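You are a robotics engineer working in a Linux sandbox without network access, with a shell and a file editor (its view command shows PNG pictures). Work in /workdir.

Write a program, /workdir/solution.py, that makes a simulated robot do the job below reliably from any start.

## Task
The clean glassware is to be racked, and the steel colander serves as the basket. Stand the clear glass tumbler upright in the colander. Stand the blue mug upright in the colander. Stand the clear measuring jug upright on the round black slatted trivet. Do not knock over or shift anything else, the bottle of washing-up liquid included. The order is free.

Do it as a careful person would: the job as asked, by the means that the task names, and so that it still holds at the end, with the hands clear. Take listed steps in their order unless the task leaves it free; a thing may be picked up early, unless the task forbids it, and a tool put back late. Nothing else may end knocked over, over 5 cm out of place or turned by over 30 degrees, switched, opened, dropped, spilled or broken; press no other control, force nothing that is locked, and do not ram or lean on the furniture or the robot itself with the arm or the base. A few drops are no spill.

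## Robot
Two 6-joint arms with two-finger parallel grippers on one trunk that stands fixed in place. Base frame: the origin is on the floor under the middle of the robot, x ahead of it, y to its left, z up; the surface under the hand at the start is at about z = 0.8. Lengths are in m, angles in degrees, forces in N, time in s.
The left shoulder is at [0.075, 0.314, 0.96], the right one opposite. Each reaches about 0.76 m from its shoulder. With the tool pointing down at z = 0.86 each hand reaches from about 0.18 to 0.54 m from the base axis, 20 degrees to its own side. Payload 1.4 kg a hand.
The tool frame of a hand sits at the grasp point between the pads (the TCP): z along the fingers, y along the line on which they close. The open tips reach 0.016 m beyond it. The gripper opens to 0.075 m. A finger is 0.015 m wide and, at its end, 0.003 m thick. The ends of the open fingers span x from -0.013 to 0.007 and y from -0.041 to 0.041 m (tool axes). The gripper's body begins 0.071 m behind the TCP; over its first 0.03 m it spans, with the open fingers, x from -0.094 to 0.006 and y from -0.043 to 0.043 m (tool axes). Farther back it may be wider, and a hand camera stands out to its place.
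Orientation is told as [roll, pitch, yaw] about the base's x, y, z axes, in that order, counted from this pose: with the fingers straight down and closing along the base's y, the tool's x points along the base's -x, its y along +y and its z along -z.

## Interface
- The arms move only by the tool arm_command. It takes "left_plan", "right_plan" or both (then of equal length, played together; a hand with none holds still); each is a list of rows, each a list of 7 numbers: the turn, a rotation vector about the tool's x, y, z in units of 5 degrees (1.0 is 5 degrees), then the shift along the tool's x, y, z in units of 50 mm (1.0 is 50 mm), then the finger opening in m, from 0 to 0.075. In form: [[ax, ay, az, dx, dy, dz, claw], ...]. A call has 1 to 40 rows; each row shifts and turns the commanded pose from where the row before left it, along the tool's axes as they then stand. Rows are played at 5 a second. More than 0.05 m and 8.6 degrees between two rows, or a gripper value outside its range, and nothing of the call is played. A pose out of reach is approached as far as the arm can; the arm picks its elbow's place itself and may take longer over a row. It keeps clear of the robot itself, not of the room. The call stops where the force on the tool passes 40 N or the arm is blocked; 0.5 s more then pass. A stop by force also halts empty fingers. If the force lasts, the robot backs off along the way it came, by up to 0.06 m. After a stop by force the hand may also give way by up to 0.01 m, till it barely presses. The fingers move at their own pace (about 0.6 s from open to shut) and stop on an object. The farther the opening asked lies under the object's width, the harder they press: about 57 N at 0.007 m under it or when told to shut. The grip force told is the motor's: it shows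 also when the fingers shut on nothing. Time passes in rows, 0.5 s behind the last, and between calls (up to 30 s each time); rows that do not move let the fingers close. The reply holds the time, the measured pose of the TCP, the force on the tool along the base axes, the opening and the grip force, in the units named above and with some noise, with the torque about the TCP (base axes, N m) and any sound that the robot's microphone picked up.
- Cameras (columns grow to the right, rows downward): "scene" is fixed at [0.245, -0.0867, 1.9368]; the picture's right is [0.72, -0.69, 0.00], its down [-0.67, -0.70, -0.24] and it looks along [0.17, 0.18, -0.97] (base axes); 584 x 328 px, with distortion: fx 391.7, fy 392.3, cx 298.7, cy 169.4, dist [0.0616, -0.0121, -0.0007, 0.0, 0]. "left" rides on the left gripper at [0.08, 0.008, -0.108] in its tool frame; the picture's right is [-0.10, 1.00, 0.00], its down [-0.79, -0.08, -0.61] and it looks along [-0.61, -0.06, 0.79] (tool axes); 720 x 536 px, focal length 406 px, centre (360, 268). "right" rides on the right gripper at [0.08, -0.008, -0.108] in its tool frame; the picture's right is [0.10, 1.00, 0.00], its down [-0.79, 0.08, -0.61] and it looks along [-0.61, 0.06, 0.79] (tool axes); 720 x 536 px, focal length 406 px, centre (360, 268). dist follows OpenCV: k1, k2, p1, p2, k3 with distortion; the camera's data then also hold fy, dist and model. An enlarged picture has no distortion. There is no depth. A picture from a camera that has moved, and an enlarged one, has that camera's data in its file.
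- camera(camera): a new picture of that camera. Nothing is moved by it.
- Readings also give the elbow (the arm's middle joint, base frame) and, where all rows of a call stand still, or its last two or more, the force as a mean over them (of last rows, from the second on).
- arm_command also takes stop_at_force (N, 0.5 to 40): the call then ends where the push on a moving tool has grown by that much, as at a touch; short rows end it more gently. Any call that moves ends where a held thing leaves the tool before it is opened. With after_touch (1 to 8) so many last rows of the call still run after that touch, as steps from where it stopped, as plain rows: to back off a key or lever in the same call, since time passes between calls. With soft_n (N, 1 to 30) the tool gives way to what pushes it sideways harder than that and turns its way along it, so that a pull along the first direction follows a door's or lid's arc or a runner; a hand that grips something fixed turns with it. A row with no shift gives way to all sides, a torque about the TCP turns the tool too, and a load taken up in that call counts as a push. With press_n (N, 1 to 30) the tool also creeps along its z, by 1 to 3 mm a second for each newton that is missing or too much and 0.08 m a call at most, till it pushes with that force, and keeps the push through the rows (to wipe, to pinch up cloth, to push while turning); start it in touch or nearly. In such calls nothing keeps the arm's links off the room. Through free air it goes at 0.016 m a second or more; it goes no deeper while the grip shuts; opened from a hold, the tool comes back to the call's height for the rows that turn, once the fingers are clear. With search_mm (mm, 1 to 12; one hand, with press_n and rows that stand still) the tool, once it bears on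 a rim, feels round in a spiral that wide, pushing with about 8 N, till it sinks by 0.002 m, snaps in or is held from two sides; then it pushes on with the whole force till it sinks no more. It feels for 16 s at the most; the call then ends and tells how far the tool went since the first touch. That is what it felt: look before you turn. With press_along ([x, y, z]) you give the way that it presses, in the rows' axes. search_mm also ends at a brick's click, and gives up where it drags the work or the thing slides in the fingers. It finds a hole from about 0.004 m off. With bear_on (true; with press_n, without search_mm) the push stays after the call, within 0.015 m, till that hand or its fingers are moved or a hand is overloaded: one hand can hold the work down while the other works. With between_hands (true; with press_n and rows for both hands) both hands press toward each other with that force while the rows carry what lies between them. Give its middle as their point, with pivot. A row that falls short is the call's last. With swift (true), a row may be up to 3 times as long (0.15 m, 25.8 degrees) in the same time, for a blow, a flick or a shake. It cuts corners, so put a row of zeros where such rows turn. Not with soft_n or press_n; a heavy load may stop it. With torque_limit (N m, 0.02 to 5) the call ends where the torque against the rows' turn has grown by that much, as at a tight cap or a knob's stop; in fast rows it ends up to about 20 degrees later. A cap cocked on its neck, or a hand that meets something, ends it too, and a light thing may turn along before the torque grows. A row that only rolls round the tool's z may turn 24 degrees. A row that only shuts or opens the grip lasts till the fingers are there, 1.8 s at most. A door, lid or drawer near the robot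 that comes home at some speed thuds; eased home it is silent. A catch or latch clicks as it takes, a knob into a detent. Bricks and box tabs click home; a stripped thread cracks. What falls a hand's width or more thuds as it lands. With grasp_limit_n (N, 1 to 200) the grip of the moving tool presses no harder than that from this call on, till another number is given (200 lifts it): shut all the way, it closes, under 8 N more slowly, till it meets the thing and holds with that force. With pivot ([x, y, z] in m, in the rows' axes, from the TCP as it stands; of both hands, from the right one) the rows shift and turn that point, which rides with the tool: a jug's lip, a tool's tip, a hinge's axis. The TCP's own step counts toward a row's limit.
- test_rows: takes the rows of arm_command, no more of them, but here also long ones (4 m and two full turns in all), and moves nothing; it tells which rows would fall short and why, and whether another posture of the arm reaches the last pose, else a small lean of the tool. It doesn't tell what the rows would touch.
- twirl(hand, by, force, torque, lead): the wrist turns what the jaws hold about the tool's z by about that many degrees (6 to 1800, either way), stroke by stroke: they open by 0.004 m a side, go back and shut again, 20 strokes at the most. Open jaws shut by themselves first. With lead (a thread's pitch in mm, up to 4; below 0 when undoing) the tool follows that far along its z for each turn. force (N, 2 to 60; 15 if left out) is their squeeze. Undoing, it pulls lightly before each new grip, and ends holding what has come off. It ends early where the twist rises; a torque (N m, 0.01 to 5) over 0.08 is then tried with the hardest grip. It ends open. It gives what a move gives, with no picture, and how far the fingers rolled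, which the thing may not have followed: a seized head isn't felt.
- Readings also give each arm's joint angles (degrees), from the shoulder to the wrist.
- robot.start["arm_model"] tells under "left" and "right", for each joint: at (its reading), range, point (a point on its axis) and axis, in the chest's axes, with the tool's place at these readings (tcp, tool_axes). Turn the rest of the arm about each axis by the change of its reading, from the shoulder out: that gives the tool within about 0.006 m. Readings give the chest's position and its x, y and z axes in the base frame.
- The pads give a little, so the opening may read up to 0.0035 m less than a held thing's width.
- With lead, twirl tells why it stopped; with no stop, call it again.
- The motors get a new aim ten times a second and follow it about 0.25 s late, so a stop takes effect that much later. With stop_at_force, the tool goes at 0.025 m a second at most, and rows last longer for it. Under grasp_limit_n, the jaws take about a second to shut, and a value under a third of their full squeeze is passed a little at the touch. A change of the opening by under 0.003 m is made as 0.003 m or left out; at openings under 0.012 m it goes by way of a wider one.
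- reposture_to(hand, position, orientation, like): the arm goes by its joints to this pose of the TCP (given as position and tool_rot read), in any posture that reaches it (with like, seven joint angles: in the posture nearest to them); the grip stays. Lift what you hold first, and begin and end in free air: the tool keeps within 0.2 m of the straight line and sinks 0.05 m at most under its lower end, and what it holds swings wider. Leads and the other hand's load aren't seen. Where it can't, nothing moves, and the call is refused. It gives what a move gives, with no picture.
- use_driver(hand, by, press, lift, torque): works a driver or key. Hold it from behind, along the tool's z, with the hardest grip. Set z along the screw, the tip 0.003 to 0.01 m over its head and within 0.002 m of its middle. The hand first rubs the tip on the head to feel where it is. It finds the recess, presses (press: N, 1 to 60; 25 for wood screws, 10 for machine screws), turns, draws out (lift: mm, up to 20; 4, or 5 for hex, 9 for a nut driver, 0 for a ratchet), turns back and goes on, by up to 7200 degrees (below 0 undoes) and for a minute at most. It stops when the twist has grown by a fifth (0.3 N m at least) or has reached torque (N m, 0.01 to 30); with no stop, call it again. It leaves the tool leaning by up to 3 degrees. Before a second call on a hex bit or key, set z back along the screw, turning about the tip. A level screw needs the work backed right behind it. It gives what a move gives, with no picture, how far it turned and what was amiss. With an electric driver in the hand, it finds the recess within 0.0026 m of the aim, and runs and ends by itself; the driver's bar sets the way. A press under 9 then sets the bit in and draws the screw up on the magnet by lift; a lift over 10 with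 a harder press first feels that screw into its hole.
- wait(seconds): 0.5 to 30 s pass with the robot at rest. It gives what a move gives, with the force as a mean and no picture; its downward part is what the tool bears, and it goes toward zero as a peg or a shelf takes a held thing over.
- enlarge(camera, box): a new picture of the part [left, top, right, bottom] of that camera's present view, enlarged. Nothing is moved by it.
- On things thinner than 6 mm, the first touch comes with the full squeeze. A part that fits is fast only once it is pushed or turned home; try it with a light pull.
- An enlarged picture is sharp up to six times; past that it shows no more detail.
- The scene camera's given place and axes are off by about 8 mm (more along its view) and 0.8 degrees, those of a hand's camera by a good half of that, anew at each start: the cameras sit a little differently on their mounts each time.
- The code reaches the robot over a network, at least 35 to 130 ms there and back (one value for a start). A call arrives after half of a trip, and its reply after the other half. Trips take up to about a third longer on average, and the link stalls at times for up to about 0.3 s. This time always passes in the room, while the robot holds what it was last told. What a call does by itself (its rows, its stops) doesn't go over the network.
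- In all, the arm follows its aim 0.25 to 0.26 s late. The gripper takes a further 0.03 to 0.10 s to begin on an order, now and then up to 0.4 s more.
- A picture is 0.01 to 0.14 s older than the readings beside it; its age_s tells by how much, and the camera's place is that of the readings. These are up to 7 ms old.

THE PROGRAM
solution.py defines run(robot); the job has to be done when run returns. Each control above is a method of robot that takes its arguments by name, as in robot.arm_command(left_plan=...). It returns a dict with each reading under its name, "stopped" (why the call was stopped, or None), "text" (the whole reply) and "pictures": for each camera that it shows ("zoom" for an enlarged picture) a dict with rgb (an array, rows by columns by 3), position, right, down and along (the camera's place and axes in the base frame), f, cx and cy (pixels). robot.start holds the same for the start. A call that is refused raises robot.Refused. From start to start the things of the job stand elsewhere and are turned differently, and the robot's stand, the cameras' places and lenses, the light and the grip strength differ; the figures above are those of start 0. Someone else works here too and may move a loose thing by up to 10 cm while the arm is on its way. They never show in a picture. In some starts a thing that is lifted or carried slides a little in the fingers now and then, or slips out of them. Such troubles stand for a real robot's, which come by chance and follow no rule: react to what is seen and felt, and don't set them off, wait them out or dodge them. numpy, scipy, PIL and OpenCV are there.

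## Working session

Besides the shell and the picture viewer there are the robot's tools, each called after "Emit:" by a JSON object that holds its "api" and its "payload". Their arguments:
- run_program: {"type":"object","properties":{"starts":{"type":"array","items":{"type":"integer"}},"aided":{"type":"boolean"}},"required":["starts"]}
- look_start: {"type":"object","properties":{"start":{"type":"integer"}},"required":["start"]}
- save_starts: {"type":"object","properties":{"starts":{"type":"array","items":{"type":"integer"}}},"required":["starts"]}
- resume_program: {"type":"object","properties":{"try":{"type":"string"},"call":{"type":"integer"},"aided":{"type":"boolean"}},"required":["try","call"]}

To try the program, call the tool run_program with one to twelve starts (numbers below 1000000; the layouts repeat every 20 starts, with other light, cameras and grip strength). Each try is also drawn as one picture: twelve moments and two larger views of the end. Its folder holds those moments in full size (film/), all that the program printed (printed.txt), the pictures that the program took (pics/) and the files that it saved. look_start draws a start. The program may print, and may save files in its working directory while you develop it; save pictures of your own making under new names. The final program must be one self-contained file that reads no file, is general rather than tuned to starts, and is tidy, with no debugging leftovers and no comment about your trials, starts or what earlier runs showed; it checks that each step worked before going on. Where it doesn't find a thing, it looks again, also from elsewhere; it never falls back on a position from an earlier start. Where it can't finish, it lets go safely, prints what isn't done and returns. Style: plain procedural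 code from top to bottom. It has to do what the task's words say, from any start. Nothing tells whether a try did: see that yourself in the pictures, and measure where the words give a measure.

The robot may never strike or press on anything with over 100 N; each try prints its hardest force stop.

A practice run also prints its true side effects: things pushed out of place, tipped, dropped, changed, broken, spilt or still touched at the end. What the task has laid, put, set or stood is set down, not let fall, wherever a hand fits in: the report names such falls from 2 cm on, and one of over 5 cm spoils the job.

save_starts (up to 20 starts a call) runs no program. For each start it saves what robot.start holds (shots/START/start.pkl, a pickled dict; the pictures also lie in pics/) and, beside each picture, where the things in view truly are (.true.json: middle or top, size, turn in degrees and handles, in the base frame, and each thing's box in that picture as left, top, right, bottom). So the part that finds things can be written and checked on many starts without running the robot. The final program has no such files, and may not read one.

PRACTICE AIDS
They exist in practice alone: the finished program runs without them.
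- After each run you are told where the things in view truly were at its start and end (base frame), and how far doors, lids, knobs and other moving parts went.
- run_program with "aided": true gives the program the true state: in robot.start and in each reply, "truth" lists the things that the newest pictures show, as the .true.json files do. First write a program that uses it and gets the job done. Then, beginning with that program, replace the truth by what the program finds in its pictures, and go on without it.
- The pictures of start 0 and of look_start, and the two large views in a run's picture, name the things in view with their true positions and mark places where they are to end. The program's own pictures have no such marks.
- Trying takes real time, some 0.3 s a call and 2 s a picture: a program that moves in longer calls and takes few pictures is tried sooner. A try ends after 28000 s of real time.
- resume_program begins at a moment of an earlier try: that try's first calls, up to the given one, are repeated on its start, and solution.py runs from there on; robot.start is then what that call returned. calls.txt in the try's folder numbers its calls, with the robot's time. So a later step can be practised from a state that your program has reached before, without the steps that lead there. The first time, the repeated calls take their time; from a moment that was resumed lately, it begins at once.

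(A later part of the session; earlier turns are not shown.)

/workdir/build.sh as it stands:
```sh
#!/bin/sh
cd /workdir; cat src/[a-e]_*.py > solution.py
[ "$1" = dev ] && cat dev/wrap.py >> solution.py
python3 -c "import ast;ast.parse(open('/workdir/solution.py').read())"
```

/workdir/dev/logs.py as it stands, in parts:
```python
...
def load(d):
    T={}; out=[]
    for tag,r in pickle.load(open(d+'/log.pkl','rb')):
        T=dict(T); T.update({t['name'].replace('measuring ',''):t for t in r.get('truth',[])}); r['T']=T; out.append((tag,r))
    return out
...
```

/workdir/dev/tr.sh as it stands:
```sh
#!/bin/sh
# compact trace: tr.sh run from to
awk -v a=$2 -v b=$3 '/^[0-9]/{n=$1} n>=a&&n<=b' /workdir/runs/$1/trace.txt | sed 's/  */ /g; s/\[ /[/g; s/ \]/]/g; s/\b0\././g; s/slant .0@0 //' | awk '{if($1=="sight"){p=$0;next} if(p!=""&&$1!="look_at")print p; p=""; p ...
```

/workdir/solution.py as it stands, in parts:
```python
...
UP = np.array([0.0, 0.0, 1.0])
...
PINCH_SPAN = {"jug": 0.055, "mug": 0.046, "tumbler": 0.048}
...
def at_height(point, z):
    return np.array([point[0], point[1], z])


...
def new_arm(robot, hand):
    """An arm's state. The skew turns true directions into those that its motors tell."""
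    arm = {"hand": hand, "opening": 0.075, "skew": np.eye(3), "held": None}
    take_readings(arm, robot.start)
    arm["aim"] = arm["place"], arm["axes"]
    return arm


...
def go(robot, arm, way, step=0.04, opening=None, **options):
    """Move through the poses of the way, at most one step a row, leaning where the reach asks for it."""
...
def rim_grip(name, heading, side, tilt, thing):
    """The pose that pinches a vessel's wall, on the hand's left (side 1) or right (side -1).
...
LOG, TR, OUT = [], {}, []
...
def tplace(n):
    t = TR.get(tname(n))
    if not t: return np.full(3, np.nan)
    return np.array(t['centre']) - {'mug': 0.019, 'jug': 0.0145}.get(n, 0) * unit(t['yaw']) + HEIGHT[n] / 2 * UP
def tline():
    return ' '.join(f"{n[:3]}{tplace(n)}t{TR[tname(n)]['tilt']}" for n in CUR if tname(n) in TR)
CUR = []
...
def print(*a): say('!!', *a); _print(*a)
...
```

```bash
cd /workdir; ls runs | tail -12; ls -la runs/018_start100 runs/018_start112 2>&1 | head; dev/tr.sh 018_start108 12 100 200 | grep -v "set_down"
```

```text
016_start93
016_start95
016_start96
017_start0
018_start103
018_start104
018_start106
018_start108
018_start110
018_start114
018_start117
018_start62
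ls: cannot access 'runs/018_start100': No such file or directory
ls: cannot access 'runs/018_start112': No such file or directory
12 t21 take r28 [.514 -.283 1.054] e [-1 -2 4] [-16 -12 92] F [-3 0 -1] w .04 jug[.447 -.26 .945]t0 
 look_at jug [.445 -.263 .948] err [-2. -3. 3.] yaw -43 s .67 skew 4.5@40
14 t23 take r5 [.498 -.294 1.003] e [-1 2 3] [-6 -10 90] F [-8 0 -4] w .04 jug[.447 -.26 .945]t0 
 look_at jug [.446 -.266 .95] err [-1. -6. 5.] yaw -43 s .60 skew 4.9@40
16 t26 close_on r9 [.5 -.28 .918] e [-1 -1 4] [4 -9 88] F [1 0 1] w .04 jug[.447 -.26 .945]t0 
17 t29 close_on r1 [.498 -.28 .917] e [-3 -1 3] [4 -9 88] F [3 -1 3] w .0055 jug[.443 -.269 .946]t0 
18 t31 turn_jug r7 [.501 -.28 .972] e [1 0 -13] [-3 -9 89] F [1 -1 -4] w .0055 jug[.452 -.269 .997]t7 
19 t36 turn_jug r21 [.414 -.313 .978] e [0 -1 -6] [-5 -9 -20] F [3 0 -1] w .0055 jug[.444 -.269 1.006]t3 
 sight jug [.439 -.264 1.01] err [-4. 5. 4.] slant 2.5@36 yaw -142 s .42
 check_hold jug slid -1 swung 1 depth 33
30 t47 let_go r3 [.427 -.317 .914] e [0 0 0] [-2 -12 -21] F [2 0 1] w .005 jug[.454 -.27 .946]t0 
31 t48 let_go r1 [.426 -.317 .914] e [0 0 0] [-2 -12 -21] F [2 0 1] w .0321 jug[.454 -.27 .945]t0 
32 t50 let_go r8 [.427 -.316 .995] e [0 1 -4] [-2 -12 -21] F [-1 0 -2] w .0321 jug[.454 -.27 .945]t0 
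33 t53 park r14 [.153 -.554 1.068] e [0 0 -2] [-5 -16 -69] F [2 -2 2] w .0321 jug[.454 -.27 .945]t0 
 survey col [.524 .071 .925] 1.11 | tri [.739 -.061 .818] 1.26 | mug [.427 .323 .895] 1.50 y81 | jug [.47 -.248 .945] 1.34 y-142 | tum [.585 .328 .892] .86
== work jug
43 t62 rack_jug r21 [.401 -.304 1.019] e [1 -1 -1] [0 -15 38] F [4 -1 2] w .0651 jug[.454 -.27 .945]t0 
 look_at jug [.451 -.276 .949] err [-4. -6. 4.] yaw -141 s .76 skew 4.7@3
45 t65 rack_jug r8 [.359 -.354 .923] e [0 -2 4] [3 -42 37] F [0 2 2] w .0651 jug[.454 -.27 .945]t0 
 moved_by jug [-.001 -. .]
48 t67 close_on r5 [.384 -.332 .893] e [2 0 5] [3 -43 38] F [0 -1 2] w .0651 jug[.454 -.27 .945]t0 
49 t68 close_on r1 [.383 -.332 .891] e [0 1 2] [3 -43 37] F [-2 0 1] w .0216 jug[.455 -.271 .946]t0 
50 t72 rack_jug r15 [.424 -.301 1.041] e [-5 -2 -9] [5 -41 36] F [-3 0 -4] w .0216 jug[.495 -.239 1.093]t2 
51 t74 rack_jug r19 [.513 -.252 1.046] e [-110 -98 6] [4 -41 36] F [-1 -2 1] w .0 jug[.326 -.145 .915]t84 stopped in row 6 (right hand): the held thing left the tool; the commanded pose is now the mea
!! Setback: stopped in row 6 (right hand): the held thing left the tool; the commanded pose is now the measured one
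52 t79 park r26 [.154 -.555 1.069] e [2 -1 -1] [-4 -14 -68] F [1 -3 1] w .0 jug[.192 -.586 .12]t86 heard: thud, thud
 survey col [.523 .071 .925] 1.11 | tri [.739 -.061 .818] 1.25 | mug [.427 .323 .895] 1.50 y81 | jug [.792 -.279 .945] .63 y-12 | tum [.585 .328 .892] .87
== work jug
62 t91 take r27 [.705 -.255 1.031] e [0 -1 2] [-15 -56 32] F [7 1 2] w .04 jug[.192 -.586 .12]t86 
 sight jug [.813 -.228 .921] err [621. 359. 800.] slant 14.8@7 yaw -20 s .31
!! Setback: the jug isn't where it was seen before
64 t97 park r24 [.155 -.556 1.072] e [3 -3 2] [-4 -14 -68] F [1 -2 2] w .04 jug[.192 -.586 .12]t86 
 survey col [.524 .071 .925] 1.10 | tri [.739 -.06 .818] 1.25 | mug [.427 .323 .895] 1.50 y81 | jug [.792 -.279 .945] .61 y-12 | tum [.585 .328 .892] .87
== work jug
74 t107 take r27 [.705 -.255 1.036] e [0 -1 7] [-15 -56 32] F [-6 0 -2] w .04 jug[.192 -.586 .12]t86 
 sight jug [.795 -.239 .931] err [603. 348. 810.] slant 10.8@30 yaw -17 s .16
!! Setback: the jug isn't where it was seen before
76 t113 park r24 [.155 -.557 1.071] e [3 -3 1] [-4 -14 -68] F [2 -2 4] w .04 jug[.192 -.586 .12]t86 
 survey col [.523 .071 .925] 1.11 | tri [.739 -.061 .818] 1.25 | mug [.427 .323 .895] 1.49 y81 | jug [.792 -.279 .945] .63 y-12 | tum [.585 .328 .892] .88
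== work jug
86 t122 take r27 [.703 -.255 1.03] e [-2 -1 1] [-14 -56 32] F [-9 0 -3] w .04 jug[.192 -.586 .12]t86 
 sight jug [.807 -.227 .909] err [615. 360. 789.] slant 14.8@-36 yaw -16 s .21
!! Setback: the jug isn't where it was seen before
88 t128 park r24 [.155 -.559 1.071] e [3 -5 1] [-4 -14 -68] F [1 -3 2] w .04 jug[.192 -.586 .12]t86 
 survey col [.524 .071 .925] 1.10 | tri [.739 -.061 .818] 1.25 | mug [.427 .323 .895] 1.49 y81 | jug [.792 -.279 .945] .61 y-12 | tum [.585 .328 .892] .87
== work jug
98 t138 take r27 [.704 -.256 1.034] e [-1 -2 5] [-15 -56 32] F [0 0 0] w .04 jug[.192 -.586 .12]t86 
 sight jug [.813 -.225 .913] err [621. 361. 793.] slant 24.8@12 yaw -17 s .29
!! Setback: the jug isn't where it was seen before
100 t144 park r24 [.155 -.559 1.071] e [3 -5 1] [-4 -14 -68] F [1 -2 3] w .04 jug[.192 -.586 .12]t86 
 survey col [.523 .071 .925] 1.11 | tri [.739 -.061 .818] 1.26 | mug [.427 .323 .895] 1.49 y81 | jug [.792 -.279 .945] .65 y-12 | tum [.585 .328 .892] .87
== work jug
```

```bash
cd /workdir; grep -n "row 14" runs/018_start108/trace.txt | cut -c1-20; dev/tr.sh 018_start108 160 215 200 | grep -v "set_down"
```

```text
122:167 t235 rack_cu
123:!! Setback: stop
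161 t224 take l13 [.539 .361 .966] e [-1 1 -1] [1 -19 3] F [2 0 1] w .0391 tum[.562 .305 .892]t0 mug[.49 .026 .916]t0 
 look_at tumbler [.556 .306 .891] err [-6. 1. -1.] yaw -19 s .75 skew .5@-126
163 t226 take l6 [.522 .341 .919] e [-2 2 -8] [0 -19 2] F [2 0 0] w .0391 tum[.562 .305 .892]t0 mug[.49 .026 .916]t0 
 look_at tumbler [.558 .302 .89] err [-4. -3. -2.] yaw -31 s .64 skew 1.3@-97
165 t228 close_on l7 [.548 .338 .863] e [-3 1 3] [1 -20 2] F [-2 1 1] w .0391 tum[.562 .305 .892]t0 mug[.49 .026 .916]t0 
166 t231 close_on l1 [.549 .338 .861] e [-1 0 0] [1 -20 2] F [-3 0 0] w .0071 tum[.556 .303 .892]t1 mug[.49 .026 .916]t0 
167 t235 rack_cup l14 [.549 .338 1.04] e [-1 0 -5] [1 -27 2] F [0 0 1] w .0 tum[.41 .44 .884]t87 mug[.49 .026 .916]t0 stopped in row 14 (left hand): the held thing left the tool; the commanded pose is
!! Setback: stopped in row 14 (left hand): the held thing left the tool; the commanded pose is now the measured one
168 t239 park l16 [.155 .557 1.07] e [3 4 0] [0 -17 70] F [1 2 1] w .0 tum[8.101 -44.154 -59.951]t86 mug[.49 .026 .916]t0 heard: crash
 survey col [.524 .072 .925] 1.12 | tri [.739 -.061 .818] 1.25 | mug [.509 .051 .917] 1.39 y12 | jug [.792 -.278 .945] .61 y-13 | tum [.291 -.368 .838] .59 TIP84@164
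178 t256 view_from_above l19 [.434 .117 1.022] e [0 1 -3] [1 -19 -27] F [2 -2 1] w .0746 tum[8.101 -44.154 -59.951]t86 mug[.49 .026 .916]t0 
 look_at colander [.497 .053 .925] err [-3. 3. 1.] yaw -6 s 1.15 skew 1.6@-44
 look_at mug [.489 .028 .916] err [-. 2. -1.] slant 1.3@-18 yaw 22 s 1.19 skew 1.6@-44
== work tumbler
180 t262 view_from_above l21 [.299 -.289 1.032] e [1 0 7] [-1 -54 -68] F [-2 2 0] w .0746 tum[8.101 -44.154 -59.951]t86 mug[.49 .026 .916]t0 
 look_at tumbler [.458 -.72 .768] err [-7643. 43434. 60719.] slant 49.6@-3 yaw -69 s .95 skew 1.6@-44
!! Setback: the tumbler lies where the hand can't get at it
182 t273 park l38 [.157 .557 1.069] e [4 4 -1] [1 -16 70] F [2 1 2] w .0746 tum[8.101 -44.154 -59.951]t86 mug[.49 .026 .916]t0 
 survey col [.524 .072 .925] 1.12 | tri [.739 -.061 .818] 1.26 | mug [.509 .051 .917] 1.40 y12 | jug [.792 -.279 .945] .63 y-12 | tum [.291 -.369 .838] .60 TIP84@164
192 t288 view_from_above l19 [.436 .118 1.02] e [2 2 -5] [0 -18 -26] F [3 -1 1] w .0746 tum[8.101 -44.154 -59.951]t86 mug[.49 .026 .916]t0 
 look_at colander [.496 .052 .926] err [-4. 2. 1.] yaw -7 s 1.17 skew 1.6@-41
 look_at mug [.489 .027 .916] err [-1. 1. -.] slant 1.1@-11 yaw 19 s 1.18 skew 1.6@-41
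== work tumbler
194 t294 view_from_above l20 [.298 -.288 1.029] e [1 1 4] [-1 -54 -68] F [-2 4 -2] w .0746 tum[8.101 -44.154 -59.951]t86 mug[.49 .026 .916]t0 
 look_at tumbler [.396 -.522 .848] err [-7705. 43632. 60799.] slant 48.4@-1 yaw -115 s .81 skew 1.6@-41
!! Setback: the tumbler lies where the hand can't get at it
196 t306 park l38 [.154 .556 1.07] e [1 2 0] [1 -16 70] F [1 3 2] w .0746 tum[8.101 -44.154 -59.951]t86 mug[.49 .026 .916]t0 
 survey col [.524 .072 .925] 1.11 | tri [.739 -.061 .818] 1.25 | mug [.509 .051 .917] 1.39 y12 | jug [.792 -.278 .945] .62 y-13 | tum [.291 -.369 .838] .60 TIP84@164
206 t321 view_from_above l19 [.435 .117 1.02] e [1 1 -5] [0 -18 -26] F [3 -1 0] w .0746 tum[8.101 -44.154 -59.951]t86 mug[.49 .026 .916]t0 
 look_at colander [.496 .052 .926] err [-4. 2. 1.] yaw -6 s 1.18 skew 1.6@-42
 look_at mug [.489 .027 .916] err [-1. 1. -.] slant 1.4@-9 yaw 18 s 1.18 skew 1.6@-42
== work tumbler
208 t327 view_from_above l20 [.299 -.288 1.034] e [1 0 9] [-1 -55 -68] F [-2 5 -1] w .0746 tum[8.101 -44.154 -59.951]t86 mug[.49 .026 .916]t0 
 look_at tumbler [.379 -.466 .874] err [-7722. 43688. 60825.] slant 49.1@-2 yaw -78 s .83 skew 1.6@-42
!! Setback: the tumbler lies where the hand can't get at it
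210 t339 park l38 [.157 .557 1.072] e [5 4 2] [1 -16 70] F [1 3 3] w .0746 tum[8.101 -44.154 -59.951]t86 mug[.49 .026 .916]t0 
 survey col [.524 .072 .925] 1.12 | tri [.739 -.061 .818] 1.25 | mug [.509 .051 .917] 1.39 y12 | jug [.792 -.279 .945] .64 y-12 | tum [.291 -.369 .838] .58 TIP84@164
```

View /workdir/runs/018_start108/film.png

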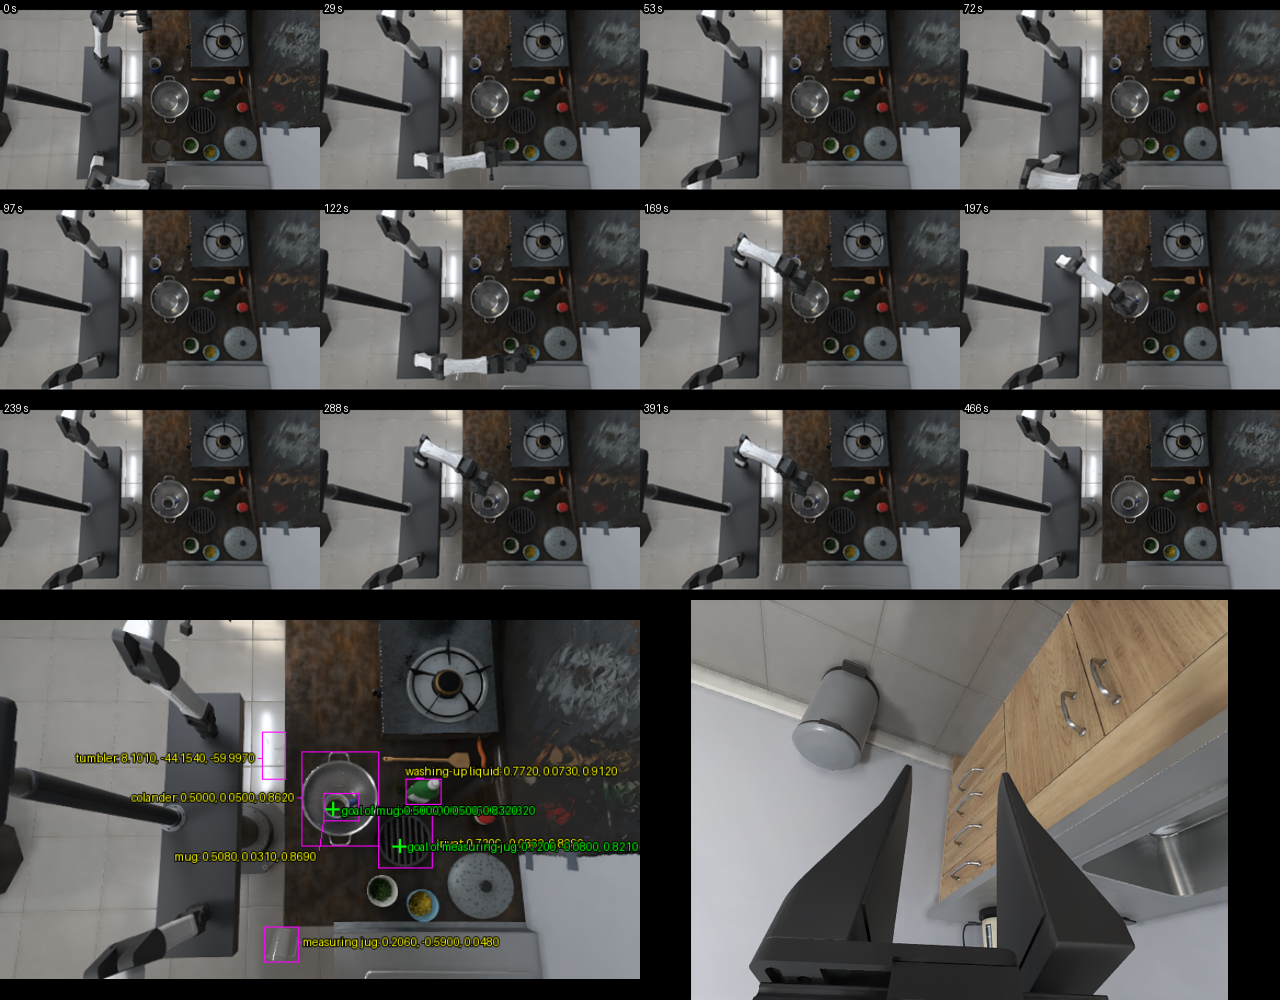

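```bash
cd /workdir; for r in $(ls runs | cut -c1-3 | sort -u); do d=$(ls -d runs/${r}_* | head -1); n=$(ls -d runs/${r}_* | wc -l); s=$(cat runs/${r}_*/calls.txt runs/${r}_*/printed.txt 2>/dev/null | grep -c "held thing left"); echo "$r n=$n slips=$s starts=$(ls -d runs/${r}_* | sed 's/.*start//' | tr '\n' ' ') $(grep -h -i "SQUEEZE =\|grasp_limit" $d/solution.py | tr -s ' ' | cut -c1-110 | tr '\n' '|')"; done; tail -40 runs/011_start18/solution.py; head -5 runs/013_*/calls.txt | head -20
```

```text
002 n=1 slips=0 starts=0  
003 n=1 slips=0 starts=0  
004 n=1 slips=2 starts=0  
005 n=1 slips=0 starts=0  
006 n=1 slips=0 starts=0  
007 n=1 slips=0 starts=15  
008 n=3 slips=0 starts=23 28 30  
009 n=12 slips=0 starts=21 22 24 25 26 27 29 31 32 33 36 38  
010 n=6 slips=1 starts=0 11 15 18 2 7  
011 n=12 slips=2 starts=0 1 12 15 18 19 2 3 4 5 7 9  
012 n=12 slips=3 starts=41 43 44 45 46 48 49 50 52 53 54 56  
013 n=1 slips=0 starts=15  
014 n=6 slips=3 starts=61 64 69 73 74 76  WALL_SQUEEZE = {"jug": 22, "mug": 14, "tumbler": 14}|HANDLE_SQUEEZE = 200| go(robot, arm, [], opening=0.0, grasp_limit_n=squeeze)|
015 n=4 slips=0 starts=0 12 3 6  WALL_SQUEEZE = {"jug": 22, "mug": 14, "tumbler": 14}|HANDLE_SQUEEZE = 200| go(robot, arm, [], opening=0.0, grasp_limit_n=WALL_SQUEEZE[name] if part == "wall" else HANDLE_SQUEEZE)|
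016 n=11 slips=7 starts=62 65 67 71 78 79 81 89 93 95 96  WALL_SQUEEZE = {"jug": 22, "mug": 14, "tumbler": 14}|HANDLE_SQUEEZE = 200| opening, squeeze = arm["opening"], WALL_SQUEEZE[name] * (1 if slant(thing["axis"]) < 45 else 2)| go(robot, arm, [], opening=0.0, grasp_limit_n=squeeze if part == "wall" else HANDLE_SQUEEZE)|
017 n=1 slips=0 starts=0  WALL_SQUEEZE = {"jug": 22, "mug": 14, "tumbler": 14}|HANDLE_SQUEEZE = 200| opening, squeeze = arm["opening"], WALL_SQUEEZE[name] * (1 if slant(thing["axis"]) < 45 else 2)| go(robot, arm, [], opening=0.0, grasp_limit_n=squeeze if part == "wall" else HANDLE_SQUEEZE)|
018 n=8 slips=2 starts=103 104 106 108 110 114 117 62  WALL_SQUEEZE = {"jug": 22, "mug": 14, "tumbler": 14}|HANDLE_SQUEEZE = 200| opening, squeeze = arm["opening"], WALL_SQUEEZE[name] * (1 if slant(thing["axis"]) < 45 else 2)| go(robot, arm, [], opening=0.0, grasp_limit_n=squeeze if part == "wall" else HANDLE_SQUEEZE)|
    except BaseException:
        say(traceback.format_exc()); raise
    finally:
        if TR:
            CUR[:] = HOME
            print('END', ' '.join(f"{n} off {apart(tplace(n), tplace(HOME[n])):.3f} z {tplace(n)[2]-HEIGHT[n]:.3f} tilt {TR[tname(n)]['tilt']};" for n in HOME if tname(n) in TR), f"m-t {apart(tplace('mug'), tplace('tumbler')):.3f}")
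        open('trace.txt', 'w').write('\n'.join(OUT) + '\n')
        pickle.dump(LOG, open('log.pkl', 'wb'))

def _run(robot):
    global RIM_DEPTH
    rng = np.random.default_rng()
    arm = new_arm(robot, 'left')
    for name in ('tumbler', 'mug', 'tumbler'):
        CUR[:] = [name]
        RIM_DEPTH = rng.choice([0.04, 0.048, 0.055]); tilt = rng.choice([18, 26, 34])
        things = {n: dict(place=tplace(n), axis=UP, yaw=TR[n]['yaw']) for n in ('tumbler', 'mug', 'colander')}
        thing = things.pop(name)
        if TR[name]['tilt'] > 20: continue
        _, h, side = min((awkwardness(arm, rim_grip(name, thing["place"], h, side, tilt), things), h, side) for side in (1, -1)
                 for h in outward(arm, thing["place"]) + np.arange(-80, 81, 10) if name != "mug" or abs(wrap(h + 90 * side - thing["yaw"])) > 55)
        try:
            place, axes = rim_grip(name, thing["place"], h, side, tilt)
            travel(robot, arm, (at_height(place, 0.945), axes), opening=0.03)
            thing = look_at(hand_view(robot, arm), arm, name, dict(thing, place=tplace(name)))
            place, axes = rim_grip(name, thing["place"], h, side, tilt)
            go(robot, arm, [(at_height(place, thing['place'][2] + 0.03), axes)], 0.025)
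            thing = look_at(hand_view(robot, arm), arm, name, dict(thing, place=tplace(name)))
            place, axes = rim_grip(name, thing["place"], h, side, tilt)
            close_at(robot, arm, (place, axes), (0.001, 0.024))
            go(robot, arm, [(at_height(place, TRAVEL_HEIGHT - 0.02), axes)], 0.015)
            hand_view(robot, arm)
            go(robot, arm, [(at_height(place, TRAVEL_HEIGHT - 0.02) - [0, 0.15, 0], axes), (at_height(place, TRAVEL_HEIGHT - 0.02), axes)], 0.025)
            go(robot, arm, [(place + 0.05 * UP, axes)], 0.02)
            go(robot, arm, [(place + (0.05 - (tplace(name)[2] - HEIGHT[name] - COUNTER) - 0.01) * UP, axes)], 0.015)
            let_go(robot, arm)
        except Setback as e:
            print(name, str(e)[:60])
            go(robot, arm, [(arm['place'] + 0.08 * UP, true_axes(arm))], opening=0.03)
    TR.clear()
1 4.1 s arm_command
2 6.1 s arm_command
3 6.2 s camera
4 7.5 s arm_command
5 7.6 s enlarge
```

```bash
cd /workdir; for d in runs/01[0-8]_*; do [ -f $d/trace.txt ] && grep -B1 -A3 "^[0-9].*held thing left" $d/trace.txt | grep "^[0-9]" | sed 's/  */ /g; s/stopped.*//; s/ e \[.* w / w /; s/\b0\././g' | cut -c1-120 | sed "s|^|${d#runs/} |"; done
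```

```text
010_start15 87 t110 close_at l1 [.547 .303 .867] w .0062 tum[.545 .266 .893]t2 mug[.502 .032 .916]t0 col[.5 .05 .924]t0 
010_start15 88 t113 rack_cup l15 [.546 .302 .993] w .0 tum[.551 .378 .884]t87 mug[.502 .032 .916]t0 col[.5 .05 .924]t0 
010_start15 89 t117 park l18 [.152 .554 1.071] w .0 tum[.551 .378 .884]t87 mug[.502 .032 .916]t0 col[.5 .05 .924]t0 
011_start18 21 t38 _run l16 [.525 .189 1.043] w .0115 mug[.492 .172 1.088]t5 
011_start18 23 t41 _run l13 [.531 .084 1.05 ] w .0 mug[ .471 -.032 .91 ]t89 
011_start18 24 t42 _run l4 [.533 .083 1.123] w .0301 mug[ .471 -.032 .91 ]t89 
011_start18 25 t46 _run l15 [.525 .307 .945] w .0301 tum[.521 .346 .892]t0 
011_start2 26 t43 close_at l1 [.537 .424 .856] w .0085 tum[.542 .388 .893]t3 
011_start2 27 t46 _run l15 [.529 .426 .95 ] w .0 tum[.527 .399 .892]t0 
011_start2 28 t47 _run l3 [.529 .426 1.036] w .03 tum[.527 .399 .892]t0 
012_start41 89 t114 close_at l1 [.268 .444 .872] w .0086 mug[.308 .432 .895]t2 col[.404 .14 .924]t0 
012_start41 90 t117 rack_cup l12 [.268 .443 .977] w .0 mug[.161 .671 .119]t110 col[.404 .14 .924]t0 
012_start41 91 t119 park l9 [.152 .553 1.068] w .0 mug[.075 .625 .079]t89 col[.404 .14 .924]t0 
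012_start49 89 t107 close_at l1 [.426 .427 .868] w .007 mug[.447 .396 .895]t2 col[.5 .05 .924]t0 
012_start49 90 t109 rack_cup l12 [.423 .429 .962] w .0 mug[.41 .409 .894]t0 col[.5 .05 .924]t0 
012_start49 91 t112 park l13 [.154 .555 1.068] w .0 mug[.41 .409 .894]t0 col[.5 .05 .924]t0 
012_start53 67 t83 close_at l1 [.375 .511 .874] w .007 mug[.406 .488 .895]t1 col[.5 .1 .924]t0 
012_start53 68 t86 rack_cup l12 [.375 .51 1.036] w .0 mug[.274 .632 .863]t90 col[.5 .1 .924]t0 
012_start53 69 t88 park l9 [.153 .558 1.07 ] w .0 mug[ 8.093 -43.115 -59.958]t75 col[.5 .1 .924]t0 heard: crash
014_start76 233 t346 close_on l1 [.44 .4 .865] w .0074 mug[.465 .376 .896]t3 
014_start76 234 t348 rack_cup l13 [.439 .399 .965] w .0 mug[.441 .389 .894]t0 
014_start76 235 t354 park l14 [.151 .557 1.069] w .0 mug[.441 .389 .894]t0 
014_start76 253 t387 close_on l1 [.421 .408 .866] w .0074 mug[.44 .382 .895]t1 
014_start76 254 t390 rack_cup l13 [.419 .407 1.014] w .0 mug[.332 .468 .878]t89 
014_start76 255 t393 park l12 [.155 .553 1.068] w .0 mug[.332 .468 .878]t89 
016_start62 65 t84 close_on r1 [ .313 -.354 .886] w .0213 jug[ .406 -.344 .946]t0 
016_start62 66 t87 rack_jug r13 [ .312 -.354 1.009] w .0 jug[ .273 -.35 .924]t40 
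016_start62 67 t91 park r18 [ .154 -.552 1.068] w .0 jug[ .273 -.35 .924]t40 
016_start65 125 t172 close_on l1 [.52 .311 .87 ] w .0072 tum[.52 .274 .893]t1 mug[.487 .032 .916]t0 
016_start65 126 t174 rack_cup l15 [.521 .312 .955] w .0 tum[.511 .29 .892]t0 mug[.487 .032 .916]t0 
016_start65 127 t178 park l19 [.152 .555 1.073] w .0 tum[.511 .29 .892]t0 mug[.487 .032 .916]t0 
016_start78 17 t28 close_on r1 [ .446 -.34 .918] w .0048 jug[ .439 -.285 .946]t0 
016_start78 18 t30 turn_jug r6 [ .442 -.343 .978] w .0033 jug[ .429 -.29 .982]t5 
016_start78 120 t170 close_on l1 [.533 .162 .869] w .0069 mug[.495 .161 .896]t3 
016_start78 121 t172 rack_cup l12 [.538 .162 .91 ] w .0037 mug[.502 .16 .896]t3 
016_start81 89 t121 close_on l1 [.317 .397 .883] w .0067 mug[.296 .42 .897]t4 
016_start81 90 t123 rack_cup l12 [.316 .394 .968] w .0051 mug[.313 .378 .894]t0 
016_start81 163 t223 close_on l1 [.407 .406 .877] w .0062 tum[.413 .366 .892]t0 mug[.403 .114 .916]t0 
016_start81 164 t225 rack_cup l12 [.405 .406 .954] w .0 tum[.404 .384 .892]t0 mug[.403 .114 .916]t0 
016_start81 165 t228 park l14 [.153 .557 1.069] w .0 tum[.404 .384 .892]t0 mug[.403 .114 .916]t0 
016_start93 108 t139 close_on l1 [.496 .445 .868] w .006 tum[.504 .412 .893]t1 mug[.506 .079 .916]t0 
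016_start93 109 t141 rack_cup l16 [.495 .447 .972] w .0 tum[.497 .373 .892]t0 mug[.506 .079 .916]t0 
016_start93 110 t145 park l16 [.152 .557 1.07 ] w .0 tum[.497 .373 .892]t0 mug[.506 .079 .916]t0 
018_start108 50 t72 rack_jug r15 [ .424 -.301 1.041] w .0216 jug[ .495 -.239 1.093]t2 
018_start108 51 t74 rack_jug r19 [ .513 -.252 1.046] w .0 jug[ .326 -.145 .915]t84 
018_start108 52 t79 park r26 [ .154 -.555 1.069] w .0 jug[ .192 -.586 .12 ]t86 heard: thud, thud
018_start108 166 t231 close_on l1 [.549 .338 .861] w .0071 tum[.556 .303 .892]t1 mug[.49 .026 .916]t0 
018_start108 167 t235 rack_cup l14 [.549 .338 1.04 ] w .0 tum[.41 .44 .884]t87 mug[.49 .026 .916]t0 
018_start108 168 t239 park l16 [.155 .557 1.07 ] w .0 tum[ 8.101 -44.154 -59.951]t86 mug[.49 .026 .916]t0 heard: crash
```

```bash
cd /workdir; cat > dev/x5.py <<'E'

def _run(robot):
    arm = new_arm(robot, 'left'); arm['opening'] = 0.0; CUR[:] = ['tumbler', 'mug']
    print('before', tline(), robot.start['left_grip_force'])
    try:
        go(robot, arm, [(at_height(arm['place'], 1.045), arm['axes'])], 0.02, grasp_limit_n=SQ)
        go(robot, arm, [(at_height(arm['place'], 1.045) - [0.03, 0.1, 0], arm['axes'])], 0.02)
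        print('held', tline(), LOG[-1][1]['left_grip_force'])
    except Setback as e:
        print(str(e)[:50], arm['place'], tline())
        go(robot, arm, []); print(tline())
    TR.clear()
E
./build.sh dev; cat dev/x5.py >> solution.py; echo "SQ=14" >> solution.py
```

```text
(no output)
```

Emit:
{"api": "resume_program", "payload": {"try": "018_start108", "call": 166, "aided": true}}

```text
start 108: the program ran to its end; ended at 236 s after 2 calls; force stops 0; side effects: jug tipped; tumbler tipped; tumbler was dropped, not set down; jug was dropped, not set down; tumbler was let fall 14 cm into its place; picture: runs/019_start108/film.png
truly, at the start (base frame, m): tumbler middle [0.562, 0.305, 0.846], turned -68.0 degrees; colander middle [0.5, 0.05, 0.862], turned -90.0 degrees; mug middle [0.409, 0.312, 0.847], turned 81.0 degrees; measuring jug middle [0.457, -0.27, 0.872], turned -44.0 degrees; trivet middle [0.72, -0.08, 0.809], turned -90.0 degrees; washing-up liquid middle [0.772, 0.073, 0.912], turned 163.0 degrees; cup of peas middle [0.63, -0.24, 0.838], turned -90.0 degrees; top counter unit drawer middle [0.56, 0.605, 0.684], slid to 0.0 (shut 0.0, open 0.475); right burner knob middle [0.639, 0.432, 0.851], turned to 0.0 degrees (shut 0.0, open 160.0); cup of sweetcorn middle [0.755, -0.285, 0.838], turned -90.0 degrees; second counter unit drawer middle [0.56, 0.605, 0.562], slid to 0.0 (shut 0.0, open 0.475); left burner knob middle [0.639, 0.8, 0.851], turned to 0.0 degrees (shut 0.0, open 160.0)
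truly, at the end (base frame, m): tumbler middle [0.529, 0.477, 0.838], turned -15.0 degrees; colander middle [0.5, 0.05, 0.862], turned -90.0 degrees; mug middle [0.508, 0.031, 0.869], turned 16.0 degrees; measuring jug middle [0.206, -0.59, 0.048], turned -14.0 degrees; trivet middle [0.72, -0.08, 0.809], turned -90.0 degrees; washing-up liquid middle [0.772, 0.073, 0.912], turned 163.0 degrees; right burner knob middle [0.639, 0.432, 0.851], turned to 0.0 degrees (shut 0.0, open 160.0); burner cap middle [0.865, 0.432, 0.908], turned -90.0 degrees; pan support middle [0.872, 0.422, 0.91], turned -54.0 degrees; wooden spatula middle [0.81, 0.2, 0.806], turned -2.0 degrees; gas stove middle [0.836, 0.61, 0.855], turned -90.0 degrees; top counter unit drawer middle [0.56, 0.605, 0.684], slid to 0.0 (shut 0.0, open 0.475)
truly, parts that move: top counter unit drawer slides from 0 (shut) to 475 (open) mm: 0 at the start, 0 to 0 on the way, 0 at the end; right burner knob turns from 0 (shut) to 160 (open) degrees: 0 at the start, 0 to 0 on the way, 0 at the end; second counter unit drawer slides from 0 (shut) to 475 (open) mm: 0 at the start, 0 to 0 on the way, 0 at the end; left burner knob turns from 0 (shut) to 160 (open) degrees: 0 at the start, 0 to 0 on the way, 0 at the end; dial turns from 0 (shut) to 355 (open) degrees: 0 at the start, 0 to 0 on the way, 0 at the end
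before tum[0.556 0.303 0.892]t1 mug[0.49  0.026 0.916]t0 10.9
stopped in row 14 (left hand): the held thing left [0.551 0.337 1.037] tum[0.529 0.477 0.884]t87 mug[0.49  0.026 0.916]t0
tum[0.529 0.477 0.884]t87 mug[0.49  0.026 0.916]t0
```

```bash
cd /workdir; echo "SQ=200" >> solution.py
```

```text
(no output)
```

Emit:
{"api": "resume_program", "payload": {"try": "018_start108", "call": 166, "aided": true}}

```text
start 108: the program ran to its end; ended at 237 s after 2 calls; force stops 0; side effects: jug tipped; tumbler is still touched; jug was dropped, not set down; picture: runs/020_start108/film.png
truly, at the start (base frame, m): tumbler middle [0.562, 0.305, 0.846], turned -68.0 degrees; colander middle [0.5, 0.05, 0.862], turned -90.0 degrees; mug middle [0.409, 0.312, 0.847], turned 81.0 degrees; measuring jug middle [0.457, -0.27, 0.872], turned -44.0 degrees; trivet middle [0.72, -0.08, 0.809], turned -90.0 degrees; washing-up liquid middle [0.772, 0.073, 0.912], turned 163.0 degrees; cup of peas middle [0.63, -0.24, 0.838], turned -90.0 degrees; top counter unit drawer middle [0.56, 0.605, 0.684], slid to 0.0 (shut 0.0, open 0.475); right burner knob middle [0.639, 0.432, 0.851], turned to 0.0 degrees (shut 0.0, open 160.0); cup of sweetcorn middle [0.755, -0.285, 0.838], turned -90.0 degrees; second counter unit drawer middle [0.56, 0.605, 0.562], slid to 0.0 (shut 0.0, open 0.475); left burner knob middle [0.639, 0.8, 0.851], turned to 0.0 degrees (shut 0.0, open 160.0)
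truly, at the end (base frame, m): tumbler middle [0.521, 0.206, 1.011], turned -78.0 degrees; colander middle [0.5, 0.05, 0.862], turned -90.0 degrees; mug middle [0.508, 0.031, 0.869], turned 16.0 degrees; measuring jug middle [0.206, -0.59, 0.048], turned -14.0 degrees; trivet middle [0.72, -0.08, 0.809], turned -90.0 degrees; washing-up liquid middle [0.772, 0.073, 0.912], turned 163.0 degrees; right burner knob middle [0.639, 0.432, 0.851], turned to 0.0 degrees (shut 0.0, open 160.0); wooden spatula middle [0.81, 0.2, 0.806], turned -2.0 degrees; burner cap middle [0.865, 0.432, 0.908], turned -90.0 degrees; pan support middle [0.872, 0.422, 0.91], turned -54.0 degrees
truly, parts that move: top counter unit drawer slides from 0 (shut) to 475 (open) mm: 0 at the start, 0 to 0 on the way, 0 at the end; right burner knob turns from 0 (shut) to 160 (open) degrees: 0 at the start, 0 to 0 on the way, 0 at the end; second counter unit drawer slides from 0 (shut) to 475 (open) mm: 0 at the start, 0 to 0 on the way, 0 at the end; left burner knob turns from 0 (shut) to 160 (open) degrees: 0 at the start, 0 to 0 on the way, 0 at the end
before tum[0.556 0.303 0.892]t1 mug[0.49  0.026 0.916]t0 10.9
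held tum[0.521 0.206 1.057]t1 mug[0.49  0.026 0.916]t0 11.4
```

```bash
cd /workdir; python3 - <<'E'
import pickle,glob
for d in ['018_start108','016_start62','016_start78','016_start81','012_start53','012_start41','018_start117','020_start108']:
    L=pickle.load(open(f'/workdir/runs/{d}/log.pkl','rb')); out=[]; n=-1
    for name,r in L:
        if name.startswith('fn'): continue
        n+=1
        if name=='arm_command':
            for h in ('left','right'):
                if r[h+'_grip_force']>2: out.append(f"{n}{h[0]}:{r[h+'_grip_force']:.0f}/{r[h+'_width']*1000:.1f}"+('!' if r['stopped'] else ''))
    keep=[o for i,o in enumerate(out) if i==0 or '!' in o or int(o.split(':')[0][:-1])-int(out[i-1].split(':')[0][:-1])>1 or (i>1 and int(o.split(':')[0][:-1])-int(out[i-2].split(':')[0][:-1])>4)]
    print(d,*keep)
E
```

```text
018_start108 17r:22/5.5 21r:22/5.5 49r:53/21.6 50r:53/21.6 51r:41/0.0! 129l:18/7.6 130l:18/7.6 132l:13/6.6 135l:12/6.6 137l:13/6.6 166l:12/7.1 167l:20/0.0!
016_start62 18r:28/6.6 22r:25/5.9 65r:55/21.3 66r:43/0.0! 141l:18/7.3 142l:18/7.3 144l:18/7.3 147l:19/7.3 149l:19/7.3 177l:16/7.7 178l:16/7.7 180l:12/7.0 183l:11/7.0 186l:11/6.6 216r:13/8.4 217r:12/8.4 219r:12/8.4 222r:12/8.4 224r:11/8.0 229r:10/8.0 231r:10/8.0 258l:40/8.0 259l:37/7.3 261l:37/7.3 264l:37/7.3 267l:37/7.3
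016_start78 17r:25/4.8 18r:26/3.3! 20r:26/3.4 22r:25/3.4 51r:25/5.1 52r:24/5.1 55r:24/5.0 83r:60/21.3 84r:60/21.2 90r:60/21.2 91r:60/21.2 120l:47/6.9 121l:30/3.7! 123l:14/4.1 125l:16/4.4 157l:37/7.0 158l:37/7.0 160l:35/6.5 163l:35/6.5 165l:34/6.5 193l:12/6.0 194l:13/6.0 196l:10/5.6 199l:10/5.6 202l:11/5.6
016_start81 18r:22/5.4 22r:23/5.4 49r:55/21.6 50r:55/21.6 56r:55/21.6 57r:55/21.6 89l:11/6.7 92l:22/0.0 110l:9/7.0 111l:9/7.0 113l:9/7.0 116l:9/7.0 118l:9/7.0 163l:17/6.2 164l:42/0.0! 182l:10/6.2 183l:10/6.2 185l:10/6.2 188l:10/6.2 191l:11/6.2
012_start53 18r:53/21.2 23r:52/21.5 67l:53/7.0 68l:41/0.0! 105l:53/7.4 106l:53/5.7 108l:54/5.7 111l:53/5.7 113l:53/5.7
012_start41 18r:55/6.2 51r:55/20.9 52r:55/20.9 56r:55/20.9 89l:55/8.6 90l:42/0.0! 126l:55/7.5 127l:56/7.5 129l:55/6.6 132l:55/6.6 134l:55/6.6
018_start117 17r:35/6.2 21r:34/6.2 49r:55/19.7 50r:55/19.7 56r:56/19.7 57r:55/19.7 87l:14/6.7 88l:15/6.7 90l:15/6.7 93l:15/6.7 95l:14/6.7 124l:30/7.3 125l:30/7.3 127l:30/7.3 130l:30/7.3 133l:30/7.3
020_start108 1l:12/7.3
```

```bash
cd /workdir; cat runs/020_start108/trace.txt | cut -c1-200; cat runs/019_start108/trace.txt | cut -c1-200; cat > dev/x5.py <<'E'

def _run(robot):
    arm = new_arm(robot, 'left'); arm['opening'] = 0.0; CUR[:] = ['tumbler']
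    def st(t): print(t, arm['place'], tline(), LOG[-1][1]['left_grip_force'], arm['width'], LOG[-1][1]['time_s'])
    st('before')
    try:
        if PRE: go(robot, arm, [], opening=0.012); go(robot, arm, [], opening=0.0, grasp_limit_n=SQ); st('closed')
        go(robot, arm, [(at_height(arm['place'], 1.045), arm['axes'])], 0.02, grasp_limit_n=SQ); st('lifted')
        go(robot, arm, [(at_height(arm['place'], 1.045) - [0.03, 0.1, 0], arm['axes'])], 0.02); st('moved')
    except Setback as e:
        st(str(e)[:50])
    TR.clear()
E
./build.sh dev; cat dev/x5.py >> solution.py; echo "SQ=200; PRE=1" >> solution.py
```

```text
!! before tum[0.556 0.303 0.892]t1 mug[0.49  0.026 0.916]t0 10.9
1 t235 _run l14 [0.547 0.338 1.025] e [ -3   0 -20] [  2 -24   2] F [5 0 0] w 0.0073 tum[0.553 0.306 1.056]t4 mug[0.49  0.026 0.916]t0 
2 t237 _run l7 [0.516 0.24  1.026] e [ -1   2 -19] [  2 -21   1] F [ 5 -1 -1] w 0.0071 tum[0.521 0.206 1.057]t1 mug[0.49  0.026 0.916]t0 
!! held tum[0.521 0.206 1.057]t1 mug[0.49  0.026 0.916]t0 11.4
!! before tum[0.556 0.303 0.892]t1 mug[0.49  0.026 0.916]t0 10.9
1 t235 _run l14 [0.551 0.337 1.037] e [ 2  0 -8] [  2 -27   2] F [ 0 -1  0] w 0.0 tum[0.529 0.477 0.884]t87 mug[0.49  0.026 0.916]t0 stopped in row 14 (left hand): the held thing left the tool; the co
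!! stopped in row 14 (left hand): the held thing left [0.551 0.337 1.037] tum[0.529 0.477 0.884]t87 mug[0.49  0.026 0.916]t0
2 t236 _run l1 [0.551 0.337 1.037] e [0 0 0] [  2 -27   2] F [0 0 0] w 0.0 tum[0.529 0.477 0.884]t87 mug[0.49  0.026 0.916]t0 
!! tum[0.529 0.477 0.884]t87 mug[0.49  0.026 0.916]t0
```

Emit:
{"api": "resume_program", "payload": {"try": "018_start108", "call": 166, "aided": true}}

```text
start 108: the program ran to its end; ended at 236 s after 3 calls; force stops 0; side effects: jug tipped; tumbler tipped; tumbler was dropped, not set down; jug was dropped, not set down; tumbler was let fall 5 cm into its place; picture: runs/021_start108/film.png
truly, at the start (base frame, m): tumbler middle [0.562, 0.305, 0.846], turned -68.0 degrees; colander middle [0.5, 0.05, 0.862], turned -90.0 degrees; mug middle [0.409, 0.312, 0.847], turned 81.0 degrees; measuring jug middle [0.457, -0.27, 0.872], turned -44.0 degrees; trivet middle [0.72, -0.08, 0.809], turned -90.0 degrees; washing-up liquid middle [0.772, 0.073, 0.912], turned 163.0 degrees; cup of peas middle [0.63, -0.24, 0.838], turned -90.0 degrees; top counter unit drawer middle [0.56, 0.605, 0.684], slid to 0.0 (shut 0.0, open 0.475); right burner knob middle [0.639, 0.432, 0.851], turned to 0.0 degrees (shut 0.0, open 160.0); cup of sweetcorn middle [0.755, -0.285, 0.838], turned -90.0 degrees; second counter unit drawer middle [0.56, 0.605, 0.562], slid to 0.0 (shut 0.0, open 0.475); left burner knob middle [0.639, 0.8, 0.851], turned to 0.0 degrees (shut 0.0, open 160.0)
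truly, at the end (base frame, m): tumbler middle [0.547, 0.421, 0.838], turned -14.0 degrees; colander middle [0.5, 0.05, 0.862], turned -90.0 degrees; mug middle [0.508, 0.031, 0.869], turned 16.0 degrees; measuring jug middle [0.206, -0.59, 0.048], turned -14.0 degrees; trivet middle [0.72, -0.08, 0.809], turned -90.0 degrees; washing-up liquid middle [0.772, 0.073, 0.912], turned 163.0 degrees; right burner knob middle [0.639, 0.432, 0.851], turned to 0.0 degrees (shut 0.0, open 160.0); burner cap middle [0.865, 0.432, 0.908], turned -90.0 degrees; pan support middle [0.872, 0.422, 0.91], turned -54.0 degrees; wooden spatula middle [0.81, 0.2, 0.806], turned -2.0 degrees; gas stove middle [0.836, 0.61, 0.855], turned -90.0 degrees
truly, parts that move: top counter unit drawer slides from 0 (shut) to 475 (open) mm: 0 at the start, 0 to 0 on the way, 0 at the end; right burner knob turns from 0 (shut) to 160 (open) degrees: 0 at the start, 0 to 0 on the way, 0 at the end; second counter unit drawer slides from 0 (shut) to 475 (open) mm: 0 at the start, 0 to 0 on the way, 0 at the end; left burner knob turns from 0 (shut) to 160 (open) degrees: 0 at the start, 0 to 0 on the way, 0 at the end
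before [0.55  0.338 0.861] tum[0.556 0.303 0.892]t1 10.9 0.0071 231.4
closed [0.55  0.338 0.861] tum[0.556 0.304 0.893]t1 52.7 0.0066 233.3
stopped in row 11 (left hand): the held thing left [0.548 0.34  0.991] tum[0.547 0.421 0.884]t87 38.5 0.0 236.4
```

```bash
cd /workdir; cat > dev/x5.py <<'E'

def _run(robot):
    arm = new_arm(robot, 'left'); arm['opening'] = 0.04; CUR[:] = ['tumbler']; name = 'tumbler'
    def st(t): print(t, arm['place'], tline(), 'rel', np.round((tplace(name) - arm['place']) * 1000), LOG[-1][1]['left_grip_force'], arm['width'])
    for span in (0.03, 0.04, 0.024):
        PINCH_SPAN[name] = span
        thing = dict(place=tplace(name) + [-0.003, -0.002, 0], axis=UP, yaw=0)
        if TR[name]['tilt'] > 20: break
        place, axes = rim_grip(name, 2, 0, 22, thing)
        try:
            go(robot, arm, [(at_height(arm['place'], 0.95), axes), (place + 0.06 * UP, axes), (place, axes)], 0.02, opening=0.02); st('in')
            go(robot, arm, [], opening=0.075, grasp_limit_n=200); st('spread')
            go(robot, arm, [(at_height(place, 1.06), axes)], 0.02); st('lifted')
            go(robot, arm, [(at_height(place, 1.06) - [0.03, 0.1, 0], axes), (at_height(place, 1.06), axes), (place + 0.02 * UP, axes)], 0.025); st('moved')
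            go(robot, arm, [(place - 0.003 * UP, axes)], 0.01); st('down')
            go(robot, arm, [], opening=0.02); st('released')
            go(robot, arm, [(place + 0.06 * UP, axes)], 0.02); st('out')
        except Setback as e:
            st(str(e)[:50])
    TR.clear()
E
./build.sh dev; cat dev/x5.py >> solution.py; sed -i 's/^    for span in (0.03, 0.04, 0.024):/    go(robot, arm, [], opening=0.035)\n&/' solution.py
```

```text
(no output)
```

Emit:
{"api": "resume_program", "payload": {"try": "018_start108", "call": 166, "aided": true}}

```text
start 108: the program ran to its end; ended at 293 s after 22 calls; force stops 0; side effects: jug tipped; jug was dropped, not set down; picture: runs/022_start108/film.png
truly, at the start (base frame, m): tumbler middle [0.562, 0.305, 0.846], turned -68.0 degrees; colander middle [0.5, 0.05, 0.862], turned -90.0 degrees; mug middle [0.409, 0.312, 0.847], turned 81.0 degrees; measuring jug middle [0.457, -0.27, 0.872], turned -44.0 degrees; trivet middle [0.72, -0.08, 0.809], turned -90.0 degrees; washing-up liquid middle [0.772, 0.073, 0.912], turned 163.0 degrees; cup of peas middle [0.63, -0.24, 0.838], turned -90.0 degrees; top counter unit drawer middle [0.56, 0.605, 0.684], slid to 0.0 (shut 0.0, open 0.475); right burner knob middle [0.639, 0.432, 0.851], turned to 0.0 degrees (shut 0.0, open 160.0); cup of sweetcorn middle [0.755, -0.285, 0.838], turned -90.0 degrees; second counter unit drawer middle [0.56, 0.605, 0.562], slid to 0.0 (shut 0.0, open 0.475); left burner knob middle [0.639, 0.8, 0.851], turned to 0.0 degrees (shut 0.0, open 160.0)
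truly, at the end (base frame, m): tumbler middle [0.531, 0.296, 0.846], turned -80.0 degrees; colander middle [0.5, 0.05, 0.862], turned -90.0 degrees; mug middle [0.508, 0.031, 0.869], turned 16.0 degrees; measuring jug middle [0.206, -0.59, 0.048], turned -14.0 degrees; trivet middle [0.72, -0.08, 0.809], turned -90.0 degrees; washing-up liquid middle [0.772, 0.073, 0.912], turned 163.0 degrees; right burner knob middle [0.639, 0.432, 0.851], turned to 0.0 degrees (shut 0.0, open 160.0); wooden spatula middle [0.81, 0.2, 0.806], turned -2.0 degrees; burner cap middle [0.865, 0.432, 0.908], turned -90.0 degrees; pan support middle [0.872, 0.422, 0.91], turned -54.0 degrees
truly, parts that move: top counter unit drawer slides from 0 (shut) to 475 (open) mm: 0 at the start, 0 to 0 on the way, 0 at the end; right burner knob turns from 0 (shut) to 160 (open) degrees: 0 at the start, 0 to 0 on the way, 0 at the end; second counter unit drawer slides from 0 (shut) to 475 (open) mm: 0 at the start, 0 to 0 on the way, 0 at the end; left burner knob turns from 0 (shut) to 160 (open) degrees: 0 at the start, 0 to 0 on the way, 0 at the end
in [0.549 0.301 0.887] tum[0.556 0.303 0.892]t0 rel [7. 2. 5.] 0.1 0.0202
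spread [0.55  0.301 0.886] tum[0.556 0.303 0.892]t0 rel [6. 2. 6.] 0.1 0.0538
lifted [0.546 0.301 1.038] tum[0.555 0.303 1.044]t4 rel [9. 2. 6.] 0.0 0.0538
moved [0.541 0.301 0.897] tum[0.545 0.302 0.902]t3 rel [4. 1. 5.] 0.0 0.054
down [0.547 0.301 0.887] tum[0.552 0.302 0.893]t1 rel [5. 1. 6.] 0.0 0.054
released [0.548 0.301 0.886] tum[0.551 0.303 0.892]t0 rel [3. 2. 6.] 0.0 0.0199
out [0.548 0.301 0.934] tum[0.551 0.303 0.892]t0 rel [  3.   2. -42.] 0.1 0.0199
in [0.544 0.301 0.875] tum[0.551 0.303 0.892]t0 rel [ 7.  2. 17.] 0.0 0.0199
spread [0.55  0.301 0.881] tum[0.551 0.301 0.892]t1 rel [ 1.  0. 11.] 0.1 0.0542
lifted [0.542 0.301 1.037] tum[0.543 0.301 1.047]t2 rel [ 1. -0. 10.] 0.0 0.0546
moved [0.537 0.301 0.886] tum[0.535 0.3   0.896]t4 rel [-2. -2. 10.] 0.0 0.0546
down [0.538 0.301 0.883] tum[0.537 0.3   0.893]t2 rel [-1. -1. 10.] 0.0 0.0547
released [0.543 0.301 0.874] tum[0.535 0.299 0.892]t0 rel [-8. -2. 18.] 0.1 0.0197
out [0.542 0.301 0.92 ] tum[0.535 0.299 0.892]t0 rel [ -7.  -2. -28.] 0.1 0.0197
in [0.527 0.297 0.892] tum[0.535 0.299 0.892]t0 rel [8. 2. 0.] 0.1 0.0197
spread [0.527 0.297 0.89 ] tum[0.535 0.299 0.892]t0 rel [8. 2. 2.] 0.0 0.0547
lifted [0.525 0.297 1.038] tum[0.533 0.299 1.039]t0 rel [8. 2. 1.] 0.1 0.0549
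moved [0.522 0.296 0.908] tum[0.529 0.296 0.909]t2 rel [7. 0. 1.] 0.1 0.055
down [0.524 0.295 0.891] tum[0.532 0.296 0.893]t1 rel [8. 1. 2.] 0.1 0.0552
released [0.527 0.295 0.891] tum[0.531 0.296 0.892]t0 rel [4. 1. 1.] 0.1 0.02
out [0.527 0.296 0.941] tum[0.531 0.296 0.892]t0 rel [  4.   0. -49.] 0.1 0.02
```

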